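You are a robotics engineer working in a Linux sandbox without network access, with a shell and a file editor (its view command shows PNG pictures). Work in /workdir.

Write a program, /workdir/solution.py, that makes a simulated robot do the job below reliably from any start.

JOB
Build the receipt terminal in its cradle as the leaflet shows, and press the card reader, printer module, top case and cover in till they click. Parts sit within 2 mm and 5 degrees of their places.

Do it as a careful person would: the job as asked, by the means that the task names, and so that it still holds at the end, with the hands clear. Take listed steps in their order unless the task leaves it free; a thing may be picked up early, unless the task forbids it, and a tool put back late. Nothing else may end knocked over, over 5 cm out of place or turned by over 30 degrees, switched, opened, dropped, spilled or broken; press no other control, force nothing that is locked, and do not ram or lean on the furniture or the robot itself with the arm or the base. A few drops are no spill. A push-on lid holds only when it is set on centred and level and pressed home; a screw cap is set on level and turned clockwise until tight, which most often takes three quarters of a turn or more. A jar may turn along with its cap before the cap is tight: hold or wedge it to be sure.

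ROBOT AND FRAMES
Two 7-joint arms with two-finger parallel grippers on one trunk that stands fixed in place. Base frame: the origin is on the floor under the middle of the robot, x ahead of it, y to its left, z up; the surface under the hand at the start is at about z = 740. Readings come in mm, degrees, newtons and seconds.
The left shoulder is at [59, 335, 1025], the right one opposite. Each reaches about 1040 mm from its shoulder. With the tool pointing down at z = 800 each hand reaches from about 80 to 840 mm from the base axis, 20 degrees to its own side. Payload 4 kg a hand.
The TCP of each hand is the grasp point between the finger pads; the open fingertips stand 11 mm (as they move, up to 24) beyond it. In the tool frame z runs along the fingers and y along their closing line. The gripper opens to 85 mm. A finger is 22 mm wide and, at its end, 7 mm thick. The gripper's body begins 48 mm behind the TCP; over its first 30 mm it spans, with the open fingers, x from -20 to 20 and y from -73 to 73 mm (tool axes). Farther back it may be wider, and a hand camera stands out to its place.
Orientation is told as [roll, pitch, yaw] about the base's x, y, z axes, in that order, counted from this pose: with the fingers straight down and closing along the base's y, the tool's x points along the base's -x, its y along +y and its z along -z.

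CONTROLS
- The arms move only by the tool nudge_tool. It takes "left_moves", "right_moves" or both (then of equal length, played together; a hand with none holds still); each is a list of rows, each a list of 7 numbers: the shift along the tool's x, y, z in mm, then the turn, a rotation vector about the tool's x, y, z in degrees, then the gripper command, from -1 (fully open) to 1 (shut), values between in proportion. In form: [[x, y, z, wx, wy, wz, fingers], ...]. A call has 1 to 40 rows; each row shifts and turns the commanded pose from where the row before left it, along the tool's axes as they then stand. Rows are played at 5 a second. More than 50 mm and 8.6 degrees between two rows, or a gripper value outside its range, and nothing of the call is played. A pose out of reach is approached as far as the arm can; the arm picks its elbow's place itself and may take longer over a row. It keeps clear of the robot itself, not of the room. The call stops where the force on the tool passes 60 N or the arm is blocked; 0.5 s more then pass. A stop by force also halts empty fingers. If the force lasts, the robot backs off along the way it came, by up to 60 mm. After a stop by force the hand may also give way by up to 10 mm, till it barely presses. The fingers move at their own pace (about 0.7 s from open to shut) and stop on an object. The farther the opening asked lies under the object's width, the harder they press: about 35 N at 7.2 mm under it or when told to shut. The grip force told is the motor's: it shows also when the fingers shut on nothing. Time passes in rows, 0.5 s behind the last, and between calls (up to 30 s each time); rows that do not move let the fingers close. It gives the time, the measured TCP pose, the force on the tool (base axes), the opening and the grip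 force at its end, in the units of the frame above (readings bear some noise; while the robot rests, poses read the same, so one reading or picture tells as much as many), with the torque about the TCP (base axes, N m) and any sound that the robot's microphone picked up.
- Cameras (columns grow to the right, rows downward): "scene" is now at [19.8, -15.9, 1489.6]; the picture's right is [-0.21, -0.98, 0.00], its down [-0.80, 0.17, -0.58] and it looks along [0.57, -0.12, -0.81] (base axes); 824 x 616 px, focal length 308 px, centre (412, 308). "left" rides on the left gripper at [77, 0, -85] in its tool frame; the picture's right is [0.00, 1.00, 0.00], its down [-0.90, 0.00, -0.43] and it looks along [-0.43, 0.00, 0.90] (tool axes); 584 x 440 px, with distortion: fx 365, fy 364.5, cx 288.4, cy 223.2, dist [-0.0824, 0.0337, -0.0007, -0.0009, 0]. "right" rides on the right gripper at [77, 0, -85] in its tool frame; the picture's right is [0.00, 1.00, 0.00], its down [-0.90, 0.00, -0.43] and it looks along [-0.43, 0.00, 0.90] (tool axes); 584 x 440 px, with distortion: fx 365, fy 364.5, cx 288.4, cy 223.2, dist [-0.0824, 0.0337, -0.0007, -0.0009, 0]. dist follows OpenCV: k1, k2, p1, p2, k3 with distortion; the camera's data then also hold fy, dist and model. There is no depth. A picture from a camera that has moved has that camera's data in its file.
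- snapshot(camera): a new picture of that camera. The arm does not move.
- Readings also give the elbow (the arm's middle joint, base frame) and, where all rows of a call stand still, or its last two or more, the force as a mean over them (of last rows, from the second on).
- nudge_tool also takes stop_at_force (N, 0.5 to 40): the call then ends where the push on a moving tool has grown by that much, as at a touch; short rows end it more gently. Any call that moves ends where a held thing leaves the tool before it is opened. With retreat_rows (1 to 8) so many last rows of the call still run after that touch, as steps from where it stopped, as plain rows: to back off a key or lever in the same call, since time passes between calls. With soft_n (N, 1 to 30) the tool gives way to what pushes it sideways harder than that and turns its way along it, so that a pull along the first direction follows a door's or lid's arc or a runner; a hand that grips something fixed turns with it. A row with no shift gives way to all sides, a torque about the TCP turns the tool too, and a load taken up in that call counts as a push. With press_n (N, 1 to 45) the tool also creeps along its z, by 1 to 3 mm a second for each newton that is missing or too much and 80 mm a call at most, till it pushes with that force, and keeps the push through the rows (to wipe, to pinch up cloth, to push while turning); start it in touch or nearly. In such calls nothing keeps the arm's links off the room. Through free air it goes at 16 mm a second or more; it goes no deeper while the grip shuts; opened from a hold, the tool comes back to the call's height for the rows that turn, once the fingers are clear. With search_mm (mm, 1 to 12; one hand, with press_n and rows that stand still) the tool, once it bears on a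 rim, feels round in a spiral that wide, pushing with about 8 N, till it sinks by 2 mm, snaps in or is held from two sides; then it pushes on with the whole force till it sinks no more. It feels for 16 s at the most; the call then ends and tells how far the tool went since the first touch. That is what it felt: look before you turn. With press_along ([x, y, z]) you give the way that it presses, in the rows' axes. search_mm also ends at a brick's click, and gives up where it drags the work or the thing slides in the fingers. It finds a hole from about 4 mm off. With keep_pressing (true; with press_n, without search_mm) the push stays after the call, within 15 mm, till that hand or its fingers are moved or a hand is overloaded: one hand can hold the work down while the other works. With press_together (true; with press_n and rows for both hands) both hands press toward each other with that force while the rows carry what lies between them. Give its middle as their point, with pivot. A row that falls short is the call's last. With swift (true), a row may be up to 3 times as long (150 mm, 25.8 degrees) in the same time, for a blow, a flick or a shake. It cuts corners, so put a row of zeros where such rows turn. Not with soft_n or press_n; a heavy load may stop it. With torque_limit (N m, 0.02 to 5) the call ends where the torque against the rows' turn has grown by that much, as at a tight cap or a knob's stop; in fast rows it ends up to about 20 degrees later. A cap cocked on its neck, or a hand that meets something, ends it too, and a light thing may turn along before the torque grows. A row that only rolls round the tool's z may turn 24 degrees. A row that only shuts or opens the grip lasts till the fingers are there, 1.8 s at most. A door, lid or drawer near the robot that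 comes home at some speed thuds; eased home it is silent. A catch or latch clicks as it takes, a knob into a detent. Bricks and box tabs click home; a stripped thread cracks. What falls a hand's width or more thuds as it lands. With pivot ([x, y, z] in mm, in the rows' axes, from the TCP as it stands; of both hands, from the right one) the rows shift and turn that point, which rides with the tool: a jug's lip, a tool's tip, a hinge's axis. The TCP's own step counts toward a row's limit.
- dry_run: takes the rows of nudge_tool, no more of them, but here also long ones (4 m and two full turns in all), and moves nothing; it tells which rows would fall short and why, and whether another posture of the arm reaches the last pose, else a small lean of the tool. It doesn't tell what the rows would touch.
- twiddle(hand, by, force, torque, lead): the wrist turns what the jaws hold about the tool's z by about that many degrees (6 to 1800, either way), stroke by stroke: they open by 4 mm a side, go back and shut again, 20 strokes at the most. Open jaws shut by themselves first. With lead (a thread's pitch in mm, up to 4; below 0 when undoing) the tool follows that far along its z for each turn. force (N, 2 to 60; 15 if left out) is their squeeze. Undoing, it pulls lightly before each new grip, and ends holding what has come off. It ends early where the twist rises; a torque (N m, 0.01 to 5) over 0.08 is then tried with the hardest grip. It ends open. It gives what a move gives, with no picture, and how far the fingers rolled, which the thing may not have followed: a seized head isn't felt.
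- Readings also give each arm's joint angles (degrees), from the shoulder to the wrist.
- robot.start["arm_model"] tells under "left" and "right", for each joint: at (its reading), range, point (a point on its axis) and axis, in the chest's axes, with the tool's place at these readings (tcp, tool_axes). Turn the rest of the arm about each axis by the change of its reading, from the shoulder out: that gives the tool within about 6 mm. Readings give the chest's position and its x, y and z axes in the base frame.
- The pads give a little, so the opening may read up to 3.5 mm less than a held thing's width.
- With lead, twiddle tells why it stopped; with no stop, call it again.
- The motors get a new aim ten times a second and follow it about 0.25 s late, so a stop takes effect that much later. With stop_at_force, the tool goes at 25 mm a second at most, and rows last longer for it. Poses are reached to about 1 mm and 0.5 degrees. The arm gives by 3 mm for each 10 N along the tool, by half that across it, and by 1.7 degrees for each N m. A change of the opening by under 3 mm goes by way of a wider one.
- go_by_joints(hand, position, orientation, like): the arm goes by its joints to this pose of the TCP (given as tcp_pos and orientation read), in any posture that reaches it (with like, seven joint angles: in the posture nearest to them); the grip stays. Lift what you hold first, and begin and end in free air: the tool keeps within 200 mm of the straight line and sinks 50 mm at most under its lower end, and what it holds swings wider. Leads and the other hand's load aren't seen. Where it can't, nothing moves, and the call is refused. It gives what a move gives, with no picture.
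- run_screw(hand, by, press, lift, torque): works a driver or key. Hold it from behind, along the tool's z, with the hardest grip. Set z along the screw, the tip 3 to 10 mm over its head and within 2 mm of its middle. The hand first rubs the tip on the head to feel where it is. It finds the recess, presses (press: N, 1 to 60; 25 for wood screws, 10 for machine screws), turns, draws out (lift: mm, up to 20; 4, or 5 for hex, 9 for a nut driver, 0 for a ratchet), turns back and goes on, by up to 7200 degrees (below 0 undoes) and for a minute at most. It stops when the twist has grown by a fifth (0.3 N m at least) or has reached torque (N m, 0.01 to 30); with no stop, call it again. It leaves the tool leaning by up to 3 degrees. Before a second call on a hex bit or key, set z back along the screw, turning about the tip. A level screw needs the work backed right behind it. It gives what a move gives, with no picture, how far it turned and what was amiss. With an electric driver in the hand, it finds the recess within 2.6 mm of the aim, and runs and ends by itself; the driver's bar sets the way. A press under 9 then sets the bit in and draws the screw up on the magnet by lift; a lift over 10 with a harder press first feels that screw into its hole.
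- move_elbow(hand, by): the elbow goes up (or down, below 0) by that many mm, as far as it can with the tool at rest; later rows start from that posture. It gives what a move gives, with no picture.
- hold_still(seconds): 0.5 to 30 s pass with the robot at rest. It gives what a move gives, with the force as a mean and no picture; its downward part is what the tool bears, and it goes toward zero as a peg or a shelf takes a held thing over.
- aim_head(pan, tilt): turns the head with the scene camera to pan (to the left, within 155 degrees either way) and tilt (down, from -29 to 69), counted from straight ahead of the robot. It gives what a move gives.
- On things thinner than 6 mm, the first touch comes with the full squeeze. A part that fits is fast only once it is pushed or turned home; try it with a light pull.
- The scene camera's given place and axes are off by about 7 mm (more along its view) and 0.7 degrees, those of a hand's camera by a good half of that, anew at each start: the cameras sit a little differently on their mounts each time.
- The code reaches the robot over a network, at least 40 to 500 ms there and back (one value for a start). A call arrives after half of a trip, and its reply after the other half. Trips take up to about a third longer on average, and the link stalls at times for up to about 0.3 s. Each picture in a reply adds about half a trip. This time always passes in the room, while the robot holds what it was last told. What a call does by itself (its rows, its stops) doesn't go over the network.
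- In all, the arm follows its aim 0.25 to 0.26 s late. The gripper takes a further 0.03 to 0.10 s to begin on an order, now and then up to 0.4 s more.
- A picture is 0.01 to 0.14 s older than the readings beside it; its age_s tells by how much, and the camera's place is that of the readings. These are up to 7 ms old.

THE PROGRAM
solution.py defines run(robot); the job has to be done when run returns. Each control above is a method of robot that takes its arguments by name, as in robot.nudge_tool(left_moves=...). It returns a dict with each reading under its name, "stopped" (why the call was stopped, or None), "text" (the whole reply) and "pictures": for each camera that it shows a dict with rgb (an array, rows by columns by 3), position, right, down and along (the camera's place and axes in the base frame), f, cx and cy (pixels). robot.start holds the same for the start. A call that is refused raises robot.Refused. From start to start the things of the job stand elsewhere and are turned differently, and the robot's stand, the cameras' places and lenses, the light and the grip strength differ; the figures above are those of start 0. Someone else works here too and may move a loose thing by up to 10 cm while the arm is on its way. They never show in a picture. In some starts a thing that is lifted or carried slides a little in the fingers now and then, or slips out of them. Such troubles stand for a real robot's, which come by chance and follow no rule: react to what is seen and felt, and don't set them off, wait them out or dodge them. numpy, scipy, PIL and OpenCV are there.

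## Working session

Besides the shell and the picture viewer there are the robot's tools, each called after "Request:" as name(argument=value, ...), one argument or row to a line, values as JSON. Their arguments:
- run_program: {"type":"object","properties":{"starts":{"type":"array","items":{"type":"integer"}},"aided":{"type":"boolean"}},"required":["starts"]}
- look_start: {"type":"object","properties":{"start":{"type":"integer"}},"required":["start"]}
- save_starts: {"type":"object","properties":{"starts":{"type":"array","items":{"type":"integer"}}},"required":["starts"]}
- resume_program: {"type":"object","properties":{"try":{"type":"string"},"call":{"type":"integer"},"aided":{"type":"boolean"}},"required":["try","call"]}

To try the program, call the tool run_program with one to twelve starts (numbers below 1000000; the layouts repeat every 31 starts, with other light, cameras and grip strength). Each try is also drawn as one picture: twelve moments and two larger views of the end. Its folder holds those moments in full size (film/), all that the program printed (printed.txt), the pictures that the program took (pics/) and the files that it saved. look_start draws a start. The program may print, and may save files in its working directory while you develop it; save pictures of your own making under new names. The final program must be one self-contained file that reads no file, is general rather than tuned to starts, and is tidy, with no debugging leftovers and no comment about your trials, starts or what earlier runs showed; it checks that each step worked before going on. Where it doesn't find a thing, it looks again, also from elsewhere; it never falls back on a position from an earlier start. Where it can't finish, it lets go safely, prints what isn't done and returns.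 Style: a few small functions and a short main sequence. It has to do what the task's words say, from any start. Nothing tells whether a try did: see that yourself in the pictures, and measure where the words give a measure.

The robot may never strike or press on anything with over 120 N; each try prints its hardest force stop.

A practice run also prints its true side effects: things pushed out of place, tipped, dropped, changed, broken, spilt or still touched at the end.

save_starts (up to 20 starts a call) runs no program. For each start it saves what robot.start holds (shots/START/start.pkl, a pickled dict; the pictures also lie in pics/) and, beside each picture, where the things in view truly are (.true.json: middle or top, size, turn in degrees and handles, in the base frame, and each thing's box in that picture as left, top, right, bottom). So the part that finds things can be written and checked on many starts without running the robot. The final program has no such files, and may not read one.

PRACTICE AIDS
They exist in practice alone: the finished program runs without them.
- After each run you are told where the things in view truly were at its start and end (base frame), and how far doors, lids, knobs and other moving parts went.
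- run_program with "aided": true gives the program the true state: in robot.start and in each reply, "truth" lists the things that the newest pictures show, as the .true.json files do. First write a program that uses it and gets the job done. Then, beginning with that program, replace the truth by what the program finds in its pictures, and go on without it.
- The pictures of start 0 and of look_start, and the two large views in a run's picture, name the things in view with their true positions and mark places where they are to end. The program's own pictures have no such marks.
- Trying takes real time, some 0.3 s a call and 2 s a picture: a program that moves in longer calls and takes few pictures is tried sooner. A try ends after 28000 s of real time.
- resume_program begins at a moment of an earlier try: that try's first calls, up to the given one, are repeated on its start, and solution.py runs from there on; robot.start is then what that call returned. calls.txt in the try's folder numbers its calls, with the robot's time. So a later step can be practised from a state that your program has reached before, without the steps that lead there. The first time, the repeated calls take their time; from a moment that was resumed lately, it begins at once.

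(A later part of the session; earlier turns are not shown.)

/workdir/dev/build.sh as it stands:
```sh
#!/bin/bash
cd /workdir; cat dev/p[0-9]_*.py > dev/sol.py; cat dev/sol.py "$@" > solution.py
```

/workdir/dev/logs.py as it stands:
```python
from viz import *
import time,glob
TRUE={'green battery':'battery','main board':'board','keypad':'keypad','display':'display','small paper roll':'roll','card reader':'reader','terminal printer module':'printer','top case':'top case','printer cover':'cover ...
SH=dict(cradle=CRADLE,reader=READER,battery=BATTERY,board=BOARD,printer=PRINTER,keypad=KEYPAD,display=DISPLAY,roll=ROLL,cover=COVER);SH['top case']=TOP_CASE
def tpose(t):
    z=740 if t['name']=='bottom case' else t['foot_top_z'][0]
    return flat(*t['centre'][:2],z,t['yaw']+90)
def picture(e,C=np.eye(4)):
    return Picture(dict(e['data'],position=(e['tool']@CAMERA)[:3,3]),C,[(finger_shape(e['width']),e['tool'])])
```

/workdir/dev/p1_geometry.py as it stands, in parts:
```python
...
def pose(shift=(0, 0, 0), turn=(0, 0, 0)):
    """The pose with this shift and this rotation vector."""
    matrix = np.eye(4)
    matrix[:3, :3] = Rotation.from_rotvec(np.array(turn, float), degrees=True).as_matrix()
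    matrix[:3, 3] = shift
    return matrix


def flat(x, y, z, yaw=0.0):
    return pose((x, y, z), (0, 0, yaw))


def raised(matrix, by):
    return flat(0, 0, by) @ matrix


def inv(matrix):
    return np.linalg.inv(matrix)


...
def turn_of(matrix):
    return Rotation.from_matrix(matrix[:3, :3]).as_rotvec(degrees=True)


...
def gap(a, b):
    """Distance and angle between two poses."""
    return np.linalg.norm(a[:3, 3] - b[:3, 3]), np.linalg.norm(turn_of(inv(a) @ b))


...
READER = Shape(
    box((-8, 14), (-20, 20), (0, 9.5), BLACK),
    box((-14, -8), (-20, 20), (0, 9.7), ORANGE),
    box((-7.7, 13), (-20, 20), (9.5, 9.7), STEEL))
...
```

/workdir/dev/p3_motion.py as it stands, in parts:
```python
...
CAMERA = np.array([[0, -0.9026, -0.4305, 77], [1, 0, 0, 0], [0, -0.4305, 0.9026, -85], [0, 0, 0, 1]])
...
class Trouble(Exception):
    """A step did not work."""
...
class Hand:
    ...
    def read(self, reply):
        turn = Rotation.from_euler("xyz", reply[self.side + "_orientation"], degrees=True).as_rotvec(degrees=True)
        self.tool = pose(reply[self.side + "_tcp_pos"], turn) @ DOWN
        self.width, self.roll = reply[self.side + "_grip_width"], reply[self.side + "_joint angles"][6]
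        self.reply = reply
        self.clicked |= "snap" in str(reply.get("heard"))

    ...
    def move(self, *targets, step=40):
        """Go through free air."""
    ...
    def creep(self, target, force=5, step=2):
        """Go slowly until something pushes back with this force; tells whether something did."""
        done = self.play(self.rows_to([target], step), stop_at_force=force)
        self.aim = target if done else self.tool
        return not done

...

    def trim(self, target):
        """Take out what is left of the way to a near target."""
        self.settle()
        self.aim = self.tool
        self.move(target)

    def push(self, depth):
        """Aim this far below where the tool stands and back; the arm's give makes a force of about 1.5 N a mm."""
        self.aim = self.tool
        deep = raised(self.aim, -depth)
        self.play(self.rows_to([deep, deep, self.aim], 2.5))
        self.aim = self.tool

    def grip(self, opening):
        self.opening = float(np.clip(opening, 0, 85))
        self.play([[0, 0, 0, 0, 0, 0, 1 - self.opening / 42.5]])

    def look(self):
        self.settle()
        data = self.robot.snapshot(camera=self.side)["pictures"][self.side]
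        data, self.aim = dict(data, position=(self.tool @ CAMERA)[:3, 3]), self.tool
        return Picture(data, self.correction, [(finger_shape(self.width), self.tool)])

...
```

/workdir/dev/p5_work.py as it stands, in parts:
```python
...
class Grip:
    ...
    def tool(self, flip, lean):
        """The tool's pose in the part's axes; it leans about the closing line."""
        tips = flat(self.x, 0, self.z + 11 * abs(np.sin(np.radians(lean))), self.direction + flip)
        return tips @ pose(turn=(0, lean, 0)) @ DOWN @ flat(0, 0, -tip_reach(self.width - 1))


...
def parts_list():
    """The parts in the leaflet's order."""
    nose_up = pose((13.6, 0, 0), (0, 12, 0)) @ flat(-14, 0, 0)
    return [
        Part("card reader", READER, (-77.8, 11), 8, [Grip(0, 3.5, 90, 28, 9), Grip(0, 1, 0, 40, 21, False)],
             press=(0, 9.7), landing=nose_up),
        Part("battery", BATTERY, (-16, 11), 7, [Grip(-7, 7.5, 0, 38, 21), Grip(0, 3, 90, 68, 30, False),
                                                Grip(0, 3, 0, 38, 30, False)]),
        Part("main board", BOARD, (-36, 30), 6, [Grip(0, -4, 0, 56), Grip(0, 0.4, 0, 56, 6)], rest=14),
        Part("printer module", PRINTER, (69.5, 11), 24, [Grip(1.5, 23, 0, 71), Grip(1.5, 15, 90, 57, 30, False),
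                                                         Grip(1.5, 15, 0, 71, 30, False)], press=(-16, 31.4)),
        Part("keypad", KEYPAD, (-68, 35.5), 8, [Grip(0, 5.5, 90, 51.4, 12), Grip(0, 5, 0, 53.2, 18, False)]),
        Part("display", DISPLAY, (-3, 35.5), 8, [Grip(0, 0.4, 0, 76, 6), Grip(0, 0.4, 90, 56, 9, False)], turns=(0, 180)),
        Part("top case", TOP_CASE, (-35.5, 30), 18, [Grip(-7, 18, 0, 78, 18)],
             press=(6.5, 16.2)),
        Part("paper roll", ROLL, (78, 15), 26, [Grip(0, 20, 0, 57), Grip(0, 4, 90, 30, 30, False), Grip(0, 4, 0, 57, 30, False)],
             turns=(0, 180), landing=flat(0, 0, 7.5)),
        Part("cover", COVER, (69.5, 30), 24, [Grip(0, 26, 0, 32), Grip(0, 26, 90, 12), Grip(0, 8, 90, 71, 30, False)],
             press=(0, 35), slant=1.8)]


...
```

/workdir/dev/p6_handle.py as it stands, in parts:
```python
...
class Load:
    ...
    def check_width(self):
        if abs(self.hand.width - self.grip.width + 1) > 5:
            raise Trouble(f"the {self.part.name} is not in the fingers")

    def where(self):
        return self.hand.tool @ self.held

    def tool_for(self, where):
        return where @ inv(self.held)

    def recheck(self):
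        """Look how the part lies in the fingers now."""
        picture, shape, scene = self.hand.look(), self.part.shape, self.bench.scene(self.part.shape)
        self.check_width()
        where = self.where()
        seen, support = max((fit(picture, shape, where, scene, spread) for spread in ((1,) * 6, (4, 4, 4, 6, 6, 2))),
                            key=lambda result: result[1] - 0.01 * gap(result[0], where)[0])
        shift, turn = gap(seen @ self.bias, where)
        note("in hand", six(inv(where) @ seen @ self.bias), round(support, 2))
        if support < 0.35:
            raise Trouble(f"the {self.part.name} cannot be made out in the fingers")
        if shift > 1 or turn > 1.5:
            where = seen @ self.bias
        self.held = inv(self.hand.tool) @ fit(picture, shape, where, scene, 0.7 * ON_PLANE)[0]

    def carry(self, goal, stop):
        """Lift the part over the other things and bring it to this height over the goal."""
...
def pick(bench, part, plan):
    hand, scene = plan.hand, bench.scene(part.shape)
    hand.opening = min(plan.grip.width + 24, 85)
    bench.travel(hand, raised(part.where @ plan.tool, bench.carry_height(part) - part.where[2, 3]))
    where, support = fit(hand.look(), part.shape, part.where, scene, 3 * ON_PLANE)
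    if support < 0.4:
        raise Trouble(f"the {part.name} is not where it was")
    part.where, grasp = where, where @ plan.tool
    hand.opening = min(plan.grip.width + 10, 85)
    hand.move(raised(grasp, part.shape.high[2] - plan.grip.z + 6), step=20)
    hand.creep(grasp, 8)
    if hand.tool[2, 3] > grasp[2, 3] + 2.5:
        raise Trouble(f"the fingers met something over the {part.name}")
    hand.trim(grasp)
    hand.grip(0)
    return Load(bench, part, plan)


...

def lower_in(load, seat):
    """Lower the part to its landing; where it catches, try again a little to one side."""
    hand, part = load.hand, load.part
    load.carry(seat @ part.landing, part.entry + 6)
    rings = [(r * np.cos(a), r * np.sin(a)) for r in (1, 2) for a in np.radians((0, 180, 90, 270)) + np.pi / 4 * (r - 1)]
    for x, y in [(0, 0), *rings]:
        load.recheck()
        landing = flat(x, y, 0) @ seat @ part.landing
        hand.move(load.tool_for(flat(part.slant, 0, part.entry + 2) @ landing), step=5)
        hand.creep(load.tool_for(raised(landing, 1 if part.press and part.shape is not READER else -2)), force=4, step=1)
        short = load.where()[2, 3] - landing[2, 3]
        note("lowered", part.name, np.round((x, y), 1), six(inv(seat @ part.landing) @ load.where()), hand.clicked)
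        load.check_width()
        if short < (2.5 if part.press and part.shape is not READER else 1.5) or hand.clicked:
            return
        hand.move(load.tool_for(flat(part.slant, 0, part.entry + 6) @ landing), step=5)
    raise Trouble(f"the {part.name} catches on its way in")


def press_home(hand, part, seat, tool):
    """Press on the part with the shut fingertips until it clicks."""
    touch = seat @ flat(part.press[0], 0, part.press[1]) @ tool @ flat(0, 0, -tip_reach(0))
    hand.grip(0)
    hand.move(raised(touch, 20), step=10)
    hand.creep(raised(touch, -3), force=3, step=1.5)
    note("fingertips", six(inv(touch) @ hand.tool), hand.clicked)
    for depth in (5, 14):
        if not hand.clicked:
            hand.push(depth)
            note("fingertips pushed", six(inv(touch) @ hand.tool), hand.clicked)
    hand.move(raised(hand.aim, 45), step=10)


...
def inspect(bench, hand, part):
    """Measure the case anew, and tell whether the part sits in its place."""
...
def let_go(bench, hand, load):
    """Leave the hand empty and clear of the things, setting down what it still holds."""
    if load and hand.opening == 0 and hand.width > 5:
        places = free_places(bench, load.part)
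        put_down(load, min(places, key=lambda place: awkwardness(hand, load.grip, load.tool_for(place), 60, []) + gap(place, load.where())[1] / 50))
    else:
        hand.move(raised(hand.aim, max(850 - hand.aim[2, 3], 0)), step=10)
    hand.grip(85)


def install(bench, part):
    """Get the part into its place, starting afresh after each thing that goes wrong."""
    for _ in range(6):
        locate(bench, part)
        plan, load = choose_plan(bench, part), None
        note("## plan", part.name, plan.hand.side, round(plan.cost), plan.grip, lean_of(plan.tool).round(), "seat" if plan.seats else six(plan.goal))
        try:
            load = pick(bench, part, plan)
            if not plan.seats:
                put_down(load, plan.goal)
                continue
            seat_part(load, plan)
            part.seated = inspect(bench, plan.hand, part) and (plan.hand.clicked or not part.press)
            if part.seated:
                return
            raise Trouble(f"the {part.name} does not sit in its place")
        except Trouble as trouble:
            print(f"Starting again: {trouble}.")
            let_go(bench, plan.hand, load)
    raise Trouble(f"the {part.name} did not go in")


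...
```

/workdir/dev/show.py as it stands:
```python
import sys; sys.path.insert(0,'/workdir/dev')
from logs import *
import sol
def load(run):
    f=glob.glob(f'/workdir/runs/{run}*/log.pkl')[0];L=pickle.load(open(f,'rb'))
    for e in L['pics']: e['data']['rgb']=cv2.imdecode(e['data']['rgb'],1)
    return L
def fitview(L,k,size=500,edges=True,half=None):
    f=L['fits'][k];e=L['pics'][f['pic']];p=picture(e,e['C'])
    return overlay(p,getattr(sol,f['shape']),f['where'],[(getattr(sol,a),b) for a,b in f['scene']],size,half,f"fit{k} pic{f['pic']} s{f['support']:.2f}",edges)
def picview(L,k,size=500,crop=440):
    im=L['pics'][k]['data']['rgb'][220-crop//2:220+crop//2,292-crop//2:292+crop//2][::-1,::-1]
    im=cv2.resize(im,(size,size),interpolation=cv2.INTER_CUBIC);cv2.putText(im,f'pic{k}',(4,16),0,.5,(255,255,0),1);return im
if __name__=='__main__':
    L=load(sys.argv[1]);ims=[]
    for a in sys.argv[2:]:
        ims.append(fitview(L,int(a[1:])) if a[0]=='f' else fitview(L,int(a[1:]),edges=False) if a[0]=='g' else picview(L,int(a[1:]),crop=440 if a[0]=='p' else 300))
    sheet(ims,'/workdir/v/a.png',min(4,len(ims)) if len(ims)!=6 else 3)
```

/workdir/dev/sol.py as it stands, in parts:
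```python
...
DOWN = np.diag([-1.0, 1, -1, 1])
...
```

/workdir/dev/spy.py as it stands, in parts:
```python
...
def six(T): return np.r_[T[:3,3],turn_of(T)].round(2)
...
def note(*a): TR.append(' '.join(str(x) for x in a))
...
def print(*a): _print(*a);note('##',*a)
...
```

```bash
cd /workdir; cat > dev/sum.sh <<'E'
#!/bin/bash
# compact per-part summary of a run
for d in /workdir/runs/$1*; do echo "== $(basename $d)"; python - $d <<'P'
import sys,re
out=''
for l in open(sys.argv[1]+'/trace.txt'):
    l=re.sub(r'\[ +','[',re.sub(r' +',' ',l.strip()));n=[float(x) for m in re.findall(r'\[([^\]]*)\]',l) for x in m.split()] if not l[:1].isdigit() and not l.startswith('##') else []
    f=lambda *k:','.join(f'{n[i]:.1f}' for i in k)
    if l.startswith('## plan'): w=l.split(' Grip')[0].split();out+=f"\n{w[2][:5]} {w[-2][0]}{w[-1]} {'' if l.endswith('seat') else 'STAGE'}"
    elif l.startswith('##'): out+='\n  '+l
    elif l.startswith('in hand') and (max(map(abs,n[:3]))>.7 or max(map(abs,n[3:]))>1.2 or float(l.split()[-1])<.5): out+=f' SLID({f(0,1,2,3,4,5)} s{l.split()[-1]})'
    elif l.startswith('lowered'): out+=f' L({f(2,3,4)})'+'!'*l.endswith('True')
    elif l.startswith(('pushed','fingertips')): out+=f' {l[0].upper()}({f(2)})'+'!'*l.endswith('True')
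    elif l.startswith('inspect'): out+=f" I({f(0,1,5)} s{l.split('] ')[1].split()[0]} c{f(6,7)})"
    elif l.startswith(('close','spotted')) and float(l.split()[-1])<.65: out+='\n  '+l
print(out)
P
done
E
bash dev/sum.sh 012; grep -B16 -A12 'Starting' runs/012_start36/trace.txt | cut -c1-200
```

```text
== 012_start36

card l3  L(0.4,-0.6,0.3) F(0.3)! I(-0.1,-0.1,0.5 s0.95 c-0.4,0.5)
batte l0 
  ## Starting again: the battery is not in the fingers.
batte l0  L(-0.0,-0.6,0.4) I(0.0,-0.6,-0.2 s0.92 c-0.3,0.6)
main l0  SLID(0.6,-0.1,0.7,-0.1,-0.3,0.1 s0.73) L(1.1,-1.3,3.3) SLID(0.9,0.1,0.7,-0.1,-0.5,0.0 s0.74) L(1.2,-0.5,0.4) I(0.7,-0.3,-0.2 s0.72 c0.6,0.3)
print r0  SLID(1.1,0.1,0.9,0.1,-1.8,0.1 s0.73) L(-1.2,0.1,8.4) L(0.1,0.3,0.9)! I(0.4,-0.2,0.1 s0.67 c-0.3,0.4)
keypa r0  L(-0.2,1.1,0.4) I(0.1,-0.0,-0.4 s0.89 c-0.8,0.4)
displ r0  L(0.5,-0.3,0.5) I(0.1,-0.3,-0.2 s0.98 c-0.4,0.7)
  close top case [549.2 -467.99 740. 0. 0. -13.69] 0.64
top r0  L(-0.8,-0.0,1.1) P(-0.0)! I(0.4,-0.3,-0.0 s0.84 c0.5,0.8)
paper l45 STAGE
paper r0  L(-0.5,-0.6,0.3) I(0.1,-0.2,0.2 s1.0 c0.9,0.7)
cover r0  L(-0.4,-0.5,0.9) P(-0.3)! I(-0.6,-0.3,0.3 s0.93 c0.9,0.7)
  ## The terminal is built.
== 012_start37

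card l1  L(0.4,0.5,-0.0) F(0.3)! I(-0.1,-0.0,-0.5 s0.92 c-0.2,0.9)
batte l0  SLID(0.6,0.1,-0.7,1.3,-0.2,0.1 s0.89) L(0.0,0.4,-0.2) I(-0.1,0.5,0.0 s0.86 c-0.5,0.6)
main l0  L(1.2,0.2,3.8) L(1.2,0.9,3.3) L(-1.2,-0.6,-0.1) I(-0.2,-0.5,0.0 s0.75 c-0.8,0.4)
print l13  SLID(1.0,0.0,0.4,0.1,-1.1,-0.0 s0.72) L(0.3,0.2,2.1) P(0.6)! I(0.5,0.1,0.1 s0.73 c-0.7,0.1)
keypa r4  L(0.2,0.7,0.4) I(0.3,-0.2,-0.2 s0.87 c-0.5,0.5)
displ r13 STAGE
  ## Starting again: the display is not where it was.
  close display [685.27 -71.42 740. 0. 0. -42.23] 0.13
displ l7  L(-0.2,-0.0,0.1) I(0.6,0.2,0.4 s0.98 c-0.3,0.1)
top r26 STAGE
top l0  L(0.2,0.3,1.3) P(-0.2)! I(0.3,0.3,-0.1 s0.88 c-0.2,0.2)
paper l15  L(0.1,-0.4,0.6) I(1.2,-0.3,0.0 s1.0 c-0.9,0.5)
cover r45 STAGE
cover l14  L(0.4,-0.5,1.4) P(0.4)! I(1.4,-0.8,-0.1 s0.98 c-0.9,0.5)
  ## The terminal is built.
== 012_start42

card l0  L(0.3,-0.1,-0.2) F(0.3)! I(-0.1,0.0,-0.3 s0.94 c0.3,0.1)
batte l0  SLID(-1.2,-0.1,-1.1,-0.2,0.8,-0.1 s0.96) L(0.1,0.3,5.4) L(0.9,-0.3,5.3) L(-1.4,-0.1,-1.1) I(0.6,0.2,0.2 s0.8 c-0.4,-0.0)
main l0  L(0.2,0.6,-0.6) I(0.1,0.1,-0.1 s0.76 c-0.7,0.2)
print l0  L(0.6,0.2,1.1) P(0.0)! I(0.5,0.0,-0.0 s0.67 c-0.4,0.1)
keypa l0  L(-0.0,0.4,0.4) I(-0.2,0.3,0.0 s0.87 c-0.5,0.0)
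displ l0  L(0.3,0.1,0.5) I(0.9,0.4,0.4 s0.98 c-0.6,-0.2)
  close top case [387.69 -223.17 740. -0. -0. -132.95] 0.64
top r0  L(0.3,0.1,3.0) L(0.4,-0.4,1.9) P(0.7)! I(0.3,-0.2,0.1 s0.82 c0.3,-0.4)
paper l0  L(0.4,1.0,0.4) I(0.0,1.0,-0.1 s1.0 c0.9,-0.5)
cover r13  SLID(1.6,0.3,0.3,0.1,-1.9,-0.0 s0.72) L(0.4,0.2,15.1) SLID(-1.2,0.2,-0.3,-0.0,1.8,-0.1 s0.81) L(0.9,0.1,1.1) P(0.0)! I(0.3,-0.0,0.2 s0.94 c0.9,-0.5)
  ## The terminal is built.
   fit 11 pic 25 BATTERY [ 0.36  0.65  0.    0.    0.   -0.02] s 0.68
   fit 12 pic 25 BATTERY [-0.24 -0.63  0.    0.    0.    0.09] s 0.63
close battery [ 369.93  -71.7   740.     -0.     -0.   -109.19] 0.78
## plan battery left 0 Grip(x=-7, z=7.5, direction=0, width=38, lean=21, fits_case=True) [ 0. -0.  0.] seat
101 r 11 399.3 -440.3 959.2 | 0.2 0.3 -40.1 F -0.2 0.2 0.2 w 84.9  
102 l 27 372.9 -65.6 834.2 | 0.1 -0.2 -109.0 F -1.0 -0.3 0.4 w 62.3  
104 pic 26 left [372.9 -65.7 834.1] F [0.1, 0.11, -0.23]
   fit 13 pic 26 BATTERY [-0.02 -0.43  0.    0.    0.    0.08] s 0.7
105 l 3 371.4 -64.5 787.0 | 0.1 -0.2 -109.0 F 0.8 -0.6 -0.1 w 48.3  
106 l 9 stop_a=8 370.7 -65.1 769.5 | 0.0 -0.2 -109.0 F -0.1 -0.4 -0.5 w 48.3  
108 l 1 372.7 -64.7 770.0 | 0.1 0.1 -109.3 F -0.6 0.5 -0.4 w 48.3  
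109 l 1 372.5 -64.6 770.2 | 0.0 0.1 -109.3 F 0.5 0.4 -0.3 w 38.1  
111 pic 27 left [372.5 -64.6 770.2] F [0.3, -0.01, 0.13]
   fit 14 pic 27 BATTERY [ 0.59  0.59  0.    0.    0.   -0.23] s 0.66
   fit 15 pic 27 BATTERY [-0.28 -0.01  0.36 -0.04  0.04  0.04] s 0.64
112 l 5 371.4 -65.9 835.2 | 0.1 0.1 -109.3 F -0.4 0.1 -0.4 w 0.0 stopped in row 5 (left hand): the held thing left the tool; the commanded pose is now the measured one 
## Starting again: the battery is not in the fingers.
113 l 2 372.1 -65.2 850.9 | 0.1 0.0 -109.2 F 0.3 1.0 -0.3 w 0.0  
114 l 1 372.2 -65.2 850.6 | 0.1 0.1 -109.3 F 0.6 -0.4 -0.4 w 85.2  
115 l 14 402.3 441.6 959.7 | 0.2 -0.1 -109.3 F 0.2 -0.4 1.3 w 85.2  
116 r 10 361.5 -72.4 846.8 | 0.1 0.2 5.1 F -0.3 0.7 0.9 w 84.9  
118 pic 28 right [361.6 -72.7 847. ] F [0.07, -0.1, -0.27]
   fit 16 pic 28 BATTERY [-5.15  3.02  0.    0.    0.    5.21] s 0.7
   fit 17 pic 28 BATTERY [ 5.27 -2.98  0.    0.    0.    5.35] s 0.66
close battery [ 374.45  -68.43  740.     -0.     -0.   -104.12] 0.79
## plan battery left 0 Grip(x=-7, z=7.5, direction=0, width=38, lean=21, fits_case=True) [ 0. -0.  0.] seat
119 r 11 399.6 -439.9 958.4 | 0.2 0.1 -39.9 F 0.7 0.3 0.2 w 84.9  
120 l 13 376.3 -61.5 832.6 | -0.2 0.0 -104.5 F 0.0 0.0 0.4 w 62.2  
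122 pic 29 left [376.4 -60.6 833.5] F [0.05, 0.08, 0.08]
```

```bash
cd /workdir; cat > /tmp/e.py <<'E'
import sys; sys.path.insert(0,'/workdir/dev')
from show import *
def T(r,s): return pose(r[s+'_tcp_pos'],Rotation.from_euler('xyz',r[s+'_orientation'],degrees=True).as_rotvec(degrees=True))@DOWN
R=[]
for f in glob.glob('runs/012*/log.pkl'):
    C=pickle.load(open(f,'rb'))['calls']
    for i in range(2,len(C)-2):
        n,k,r=C[i]
        if n!='nudge_tool' or r['stopped']: continue
        s='left' if 'left_moves' in k else 'right'
        M=np.eye(4)
        for row in k[s+'_moves']: M=M@pose(row[:3],row[3:6])
        a=T(C[i-1][2],s);goal=a@M;b=T(r,s)
        nxt=T(C[i+1][2],s)[:3,3]-b[:3,3] if C[i+1][0]=='hold_still' else np.full(3,np.nan)
        R.append([C[i-1][0]!='nudge_tool','stop_at_force' in k,len(k[s+'_moves']),np.linalg.norm(M[:3,3]),*(b[:3,3]-goal[:3,3]),*nxt,np.linalg.norm(r[s+'_force'])])
R=np.array(R,float)
for prev in (1,0):
  for g in (0,1):
    for lo,hi in ((0,.01),(.01,6),(6,30),(30,100),(100,999)):
        m=(R[:,0]==prev)&(R[:,1]==g)&(R[:,3]>=lo)&(R[:,3]<hi)&(R[:,10]<2.5)
        if m.sum()>4: print('rest' if prev else 'move','guard' if g else 'plain',lo,hi,m.sum(),'mean',R[m,4:7].mean(0).round(2),'sd',R[m,4:7].std(0).round(2),'then',np.nanmean(R[m,7:10],0).round(2),np.nanstd(R[m,7:10],0).round(2))
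C=pickle.load(open('runs/012_start42/log.pkl','rb'))['calls']
for n,k,r in C[88:112]:
    s='left';M=np.eye(4)
    for row in k.get(s+'_moves',[]): M=M@pose(row[:3],row[3:6])
    print(n[:5],len(k.get(s+'_moves',[])),(T(r,s)[:3,:3]@M[:3,3]).round(1),r[s+'_tcp_pos'],r[s+'_orientation'],r['t'])
E
python /tmp/e.py 2>&1 | grep -v Warn
```

```text
Traceback (most recent call last):
  File "/tmp/e.py", line 13, in <module>
    a=T(C[i-1][2],s);goal=a@M;b=T(r,s)
  File "/tmp/e.py", line 3, in T
    def T(r,s): return pose(r[s+'_tcp_pos'],Rotation.from_euler('xyz',r[s+'_orientation'],degrees=True).as_rotvec(degrees=True))@DOWN
                            ~^^^^^^^^^^^^^^
KeyError: 'left_tcp_pos'
```

View /workdir/runs/012_start37/film.png

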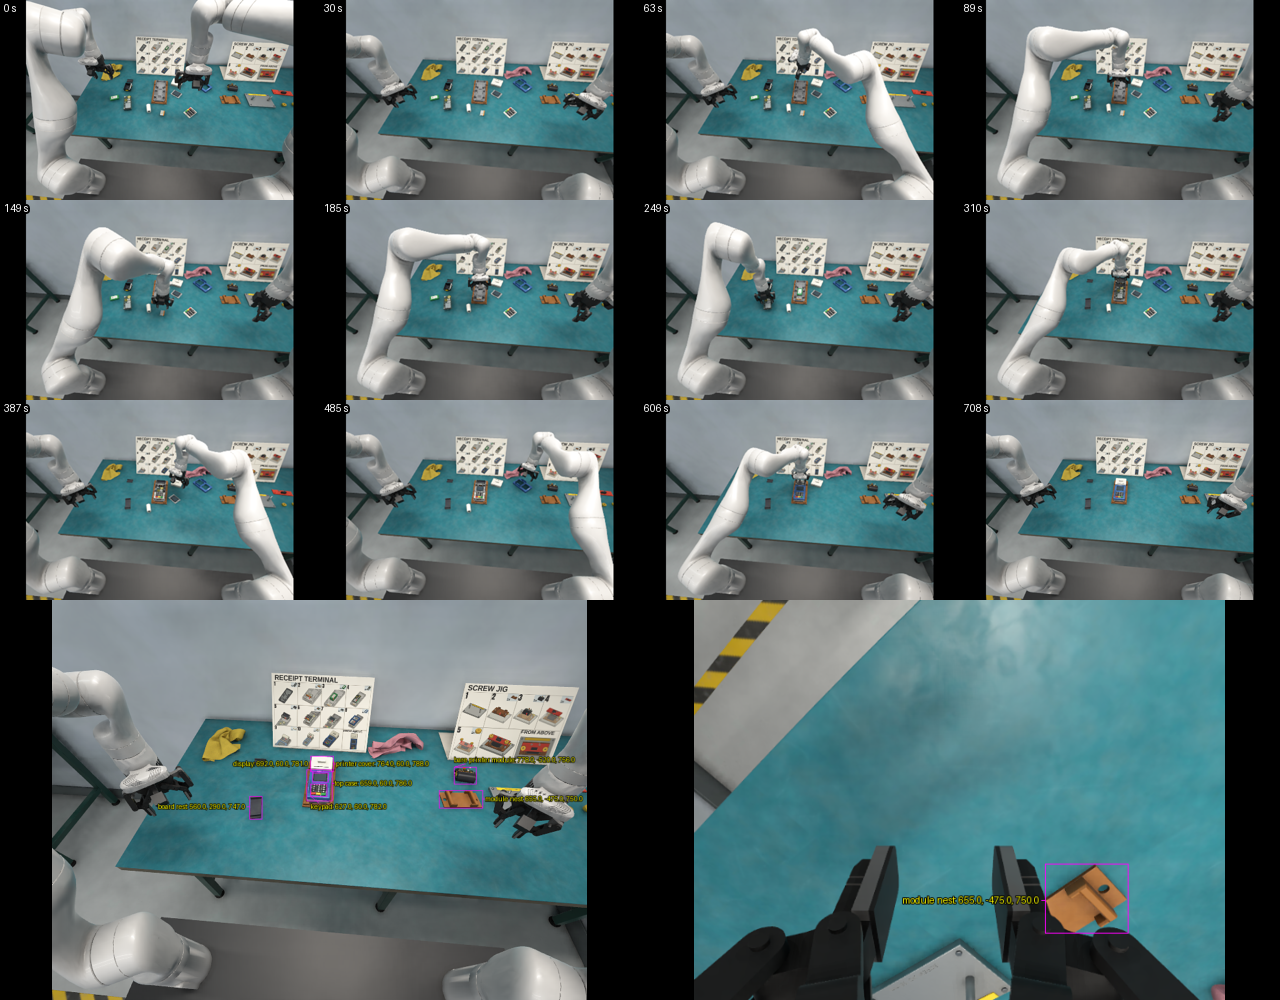

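```bash
cd /workdir; sed -i "s/C=pickle.load(open(f,'rb'))\['calls'\]/C=[c for c in pickle.load(open(f,'rb'))['calls'] if c[0]!='snapshot']/; s/for n,k,r in C\[88:112\]:/for n,k,r in [c for c in C[66:100] if c[0]!='snapshot']:/" /tmp/e.py; python /tmp/e.py 2>&1 | grep -v Warn
```

```text
  if m.sum()>4: print('rest' if prev else 'move','guard' if g else 'plain',lo,hi,m.sum(),'mean',R[m,4:7].mean(0).round(2),'sd',R[m,4:7].std(0).round(2),'then',np.nanmean(R[m,7:10],0).round(2),np.nanstd(R[m,7:10],0).round(2))
  var = nanvar(a, axis=axis, dtype=dtype, out=out, ddof=ddof,
rest plain 0.01 6 68 mean [-0.1  -0.03 -0.15] sd [0.43 0.53 0.45] then [nan nan nan] [nan nan nan]
rest plain 6 30 21 mean [-0.25 -0.36  0.07] sd [1.03 0.77 1.08] then [ 0.02 -0.11  0.08] [0.22 0.35 0.35]
rest plain 30 100 78 mean [-0.17  0.08 -0.12] sd [0.81 0.83 0.82] then [0.03 0.08 0.03] [0.2  0.19 0.38]
rest plain 100 999 89 mean [-0.17 -0.06 -0.12] sd [1.37 1.43 1.27] then [ 0.03 -0.01  0.11] [0.31 0.31 0.42]
move plain 0 0.01 63 mean [-0.04 -0.04 -0.02] sd [0.35 0.36 0.73] then [ 0.02 -0.    0.01] [0.04 0.03 0.04]
move plain 0.01 6 34 mean [-0.04  0.01  0.07] sd [0.69 0.93 0.71] then [ 0.07  0.04 -0.02] [0.13 0.15 0.15]
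move plain 6 30 15 mean [ 0.21  0.18 -0.05] sd [0.61 0.56 0.79] then [ 0.02 -0.   -0.05] [0.16 0.13 0.47]
move plain 30 100 62 mean [-0.04  0.03 -0.01] sd [0.79 0.79 0.72] then [ 0.08 -0.02 -0.1 ] [0.28 0.21 0.44]
move plain 100 999 59 mean [ 0.4   0.06 -0.16] sd [1.37 1.29 1.32] then [ 0.01 -0.05  0.25] [0.18 0.33 0.41]
move guard 6 30 61 mean [0.08 0.   0.07] sd [0.86 0.73 0.77] then [ 0.05 -0.    0.28] [0.12 0.1  0.21]
move guard 30 100 10 mean [0.37 0.07 0.3 ] sd [0.96 0.71 0.91] then [0.06 0.02 0.26] [0.15 0.15 0.22]
nudge 13 [-254.5  375.5  114.2] [398.5, 440.7, 960.9] [-0.1, 0.0, -70.0] 137.6
nudge 0 [0. 0. 0.] [398.6, 440.6, 961.0] [-0.1, 0.0, -70.0] 145.4
hold_ 0 [0. 0. 0.] [398.6, 440.5, 960.9] [-0.1, 0.0, -70.0] 146.7
nudge 0 [0. 0. 0.] [398.9, 439.4, 960.5] [-0.1, 0.0, -70.0] 151.1
nudge 14 [ -66.6 -532.  -128.7] [600.1, -59.6, 832.8] [0.1, 0.0, -98.7] 155.4
nudge 1 [-3.2  1.  -1.6] [595.7, -58.5, 830.7] [0.1, 0.0, -99.2] 156.4
hold_ 0 [0. 0. 0.] [595.9, -58.4, 830.6] [0.1, 0.0, -99.2] 157.7
nudge 3 [  0.9  -0.4 -51.2] [596.1, -57.5, 778.3] [0.1, 0.0, -99.2] 160.2
nudge 7 [  0.   -0.  -12.2] [594.2, -58.7, 766.7] [0.1, 0.0, -99.2] 162.4
hold_ 0 [0. 0. 0.] [594.2, -58.7, 766.8] [0.1, 0.0, -99.2] 163.7
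nudge 1 [ 2.6 -0.1  0.4] [597.1, -58.8, 767.5] [0.1, 0.0, -99.2] 164.6
nudge 1 [0. 0. 0.] [596.9, -58.7, 767.5] [-0.4, 0.0, -99.2] 165.8
hold_ 0 [0. 0. 0.] [597.0, -58.8, 767.5] [-0.4, 0.0, -99.2] 167.1
nudge 5 [ 0. -0. 64.] [596.3, -59.0, 832.4] [-0.4, 0.0, -99.2] 169.3
nudge 22 [  90.3 -105.5  -19.6] [523.4, 60.1, 831.0] [11.4, -0.1, 90.1] 174.5
nudge 10 [  0.1   0.1 -36.1] [522.3, 61.1, 793.9] [11.4, -0.1, 90.2] 177.2
hold_ 0 [0. 0. 0.] [522.4, 61.0, 794.1] [11.4, -0.1, 90.2] 178.5
nudge 1 [ 0.4 -1.  -3.3] [522.2, 59.8, 790.4] [11.4, -0.1, 89.7] 180.0
nudge 13 [  0.   0. -12.] [523.0, 59.8, 780.6] [11.4, -0.1, 89.7] 183.4
nudge 1 [0. 0. 0.] [523.5, 59.6, 779.9] [11.4, 0.0, 89.7] 184.6
nudge 6 [-0.1 -0.  45. ] [522.7, 60.3, 824.4] [11.5, 0.0, 89.7] 186.5
nudge 1 [0. 0. 0.] [522.8, 60.2, 824.4] [11.5, 0.0, 89.7] 187.9
nudge 3 [ -1.5   0.3 -20. ] [517.6, 60.1, 805.0] [-0.2, 0.1, 89.7] 189.3
nudge 16 [  0.  -0. -23.] [517.5, 60.2, 784.3] [-0.1, 0.1, 89.7] 193.6
nudge 5 [-0.1  0.1 45. ] [517.3, 59.0, 828.7] [-0.2, 0.2, 89.7] 195.4
nudge 11 [-3.3 22.  54. ] [495.6, 58.7, 883.0] [-0.1, 0.1, 4.4] 198.6
hold_ 0 [0. 0. 0.] [495.3, 58.5, 883.3] [-0.1, 0.1, 4.4] 199.8
nudge 7 [182.9 171.3 -36.9] [719.0, 170.9, 844.5] [0.2, -0.2, 21.0] 202.9
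```

```bash
cd /workdir; cat > /tmp/e2.py <<'E'
import sys; sys.path.insert(0,'/workdir/dev')
from show import *
def T(r,s): return pose(r[s+'_tcp_pos'],Rotation.from_euler('xyz',r[s+'_orientation'],degrees=True).as_rotvec(degrees=True))@DOWN
S=[]
for f in glob.glob('runs/012*/log.pkl'):
    C=[c for c in pickle.load(open(f,'rb'))['calls'] if c[0]!='snapshot']
    for s in('left','right'):
      for i in range(1,len(C)-1):
        n,k,r=C[i]
        if n!='nudge_tool' or s+'_moves' not in k: continue
        M=np.eye(4)
        for row in k[s+'_moves']: M=M@pose(row[:3],row[3:6])
        a=T(C[i-1][2],s);goal=a@M;b=T(C[i+1][2] if C[i+1][0]=='hold_still' else r,s)
        ok=not r['stopped'] and np.linalg.norm(r[s+'_force'])<2.5
        S.append([ok,np.linalg.norm(M[:3,3]),len(k[s+'_moves']),np.linalg.norm(turn_of(M)),*(b[:3,3]-goal[:3,3]),*turn_of(inv(goal)@b)])
S=np.array(S)
for lag in (1,2,3):
    m=(S[lag:,0]>0)&(S[:-lag,0]>0)&(S[lag:,1]<60)&(S[:-lag,1]<60)
    print(lag,m.sum(),[round(np.corrcoef(S[lag:][m,c],S[:-lag][m,c])[0,1],2) for c in range(4,10)])
for lo,hi in ((0,.01),(.01,1.5),(1.5,3),(3,6),(6,15),(15,30),(30,60),(60,120),(120,300),(300,999)):
    m=(S[:,0]>0)&(S[:,1]>=lo)&(S[:,1]<hi);print(lo,hi,m.sum(),S[m,4:].std(0).round(2),np.abs(S[m,4:6]).max(0).round(1))
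E
python /tmp/e2.py
```

```text
1 215 [np.float64(-0.15), np.float64(-0.32), np.float64(-0.22), np.float64(-0.2), np.float64(-0.17), np.float64(-0.32)]
2 175 [np.float64(-0.08), np.float64(-0.03), np.float64(0.03), np.float64(-0.02), np.float64(-0.21), np.float64(-0.03)]
3 202 [np.float64(0.09), np.float64(0.01), np.float64(0.07), np.float64(-0.13), np.float64(0.02), np.float64(-0.12)]
0 0.01 63 [0.35 0.36 0.73 0.14 0.16 0.12] [1.2 1.2]
0.01 1.5 23 [0.47 0.45 0.41 0.17 0.16 0.21] [0.9 1. ]
1.5 3 7 [0.31 0.5  0.3  0.17 0.09 0.19] [0.6 0.8]
3 6 72 [0.56 0.74 0.6  0.19 0.18 0.21] [1.5 2.1]
6 15 31 [0.83 0.86 0.79 0.1  0.14 0.19] [2.1 2.5]
15 30 66 [0.9  0.67 0.82 0.14 0.09 0.16] [2.3 1.5]
30 60 81 [0.75 0.76 0.79 0.11 0.12 0.12] [1.6 2.9]
60 120 84 [0.85 0.95 0.88 0.17 0.17 0.14] [2.2 3.1]
120 300 77 [1.18 1.38 1.27 0.15 0.18 0.19] [2.9 4.1]
300 999 59 [1.7  1.38 1.31 0.19 0.19 0.22] [4.6 3.9]
```

```bash
cd /workdir; python - <<'E'
p='dev/p3_motion.py';s=open(p).read()
a=s.index("    def trim(");b=s.index("    def push(")
s=s[:a]+'''    def trim(self, target):
        """Close in on a near target; each move misses by a little, and the shorter it is the less."""
        for _ in range(4):
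            if np.all(np.abs(self.tool[:3, 3] - target[:3, 3]) < (0.45, 0.45, 0.6)) and gap(self.tool, target)[1] < 0.6:
                break
            self.aim = self.tool
            self.move(target, step=5)
        self.aim = self.tool

'''+s[b:]
s=s.replace('''        data = self.robot.snapshot(camera=self.side)["pictures"][self.side]
        data, self.aim = dict(data, position=(self.tool @ CAMERA)[:3, 3]), self.tool
''','''        reply = self.robot.snapshot(camera=self.side)
        self.clicked |= "snap" in str(reply.get("heard"))
        data, self.aim = dict(reply["pictures"][self.side], position=(self.tool @ CAMERA)[:3, 3]), self.tool
''')
s=s.replace('''    def look(self):''','''    def holds_something(self):
        return self.width > self.opening + 1.5

    def look(self):''')
open(p,'w').write(s)
p='dev/p6_handle.py';s=open(p).read()
s=s.replace("if abs(self.hand.width - self.grip.width + 1) > 5:","if not self.hand.holds_something() or abs(self.hand.width - self.grip.width) > 4:")
s=s.replace("    hand.trim(grasp)\n    hand.grip(0)\n","    hand.trim(grasp)\n    hand.grip(plan.grip.width - 7.5)\n")
s=s.replace("if shift > 1 or turn > 1.5:","if shift > 1.7 or turn > 2.3:")
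a=s.index("def lower_in(");b=s.index("def press_home(")
s=s[:a]+'''def lower_in(load, seat):
    """Lower the part to its landing; where it catches, line it up anew, and then try a little to each side."""
    hand, part, height = load.hand, load.part, load.part.entry + 2
    snaps = part.press and part.shape is not READER
    load.carry(seat @ part.landing, height + 3)
    rings = [(r * np.cos(a), r * np.sin(a)) for r in (1, 2) for a in np.radians((0, 180, 90, 270)) + np.pi / 4 * (r - 1)]
    for x, y in [(0, 0), (0, 0), *rings]:
        load.recheck()
        landing = flat(x, y, 0) @ seat @ part.landing
        hand.trim(load.tool_for(flat(part.slant * min(height / 16, 1), 0, height) @ landing))
        hand.creep(load.tool_for(raised(landing, 1 if snaps else -2.5)), force=4, step=1)
        short = load.where()[2, 3] - landing[2, 3]
        note("lowered", part.name, np.round((x, y), 1), six(inv(seat @ part.landing) @ load.where()), hand.clicked)
        load.check_width()
        if short < (2.5 if snaps else 1.8) or hand.clicked:
            return
        height = short + 2.5
        hand.move(raised(hand.tool, 3), step=5)
    raise Trouble(f"the {part.name} catches on its way in")


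'''+s[b:]
s=s.replace("if load and hand.opening == 0 and hand.width > 5:","if load and hand.holds_something():")
s=s.replace("part.seated = inspect(bench, plan.hand, part) and (plan.hand.clicked or not part.press)","in_place = inspect(bench, plan.hand, part)\n            part.seated = plan.hand.clicked if part.press else in_place")
open(p,'w').write(s)
p='dev/p5_work.py';s=open(p).read()
s=s.replace("slant=1.8","slant=1.4").replace("(-77.8, 11), 8,","(-77.8, 11), 5,")
open(p,'w').write(s)
E
bash dev/build.sh dev/spy.py
```

```text
(no output)
```

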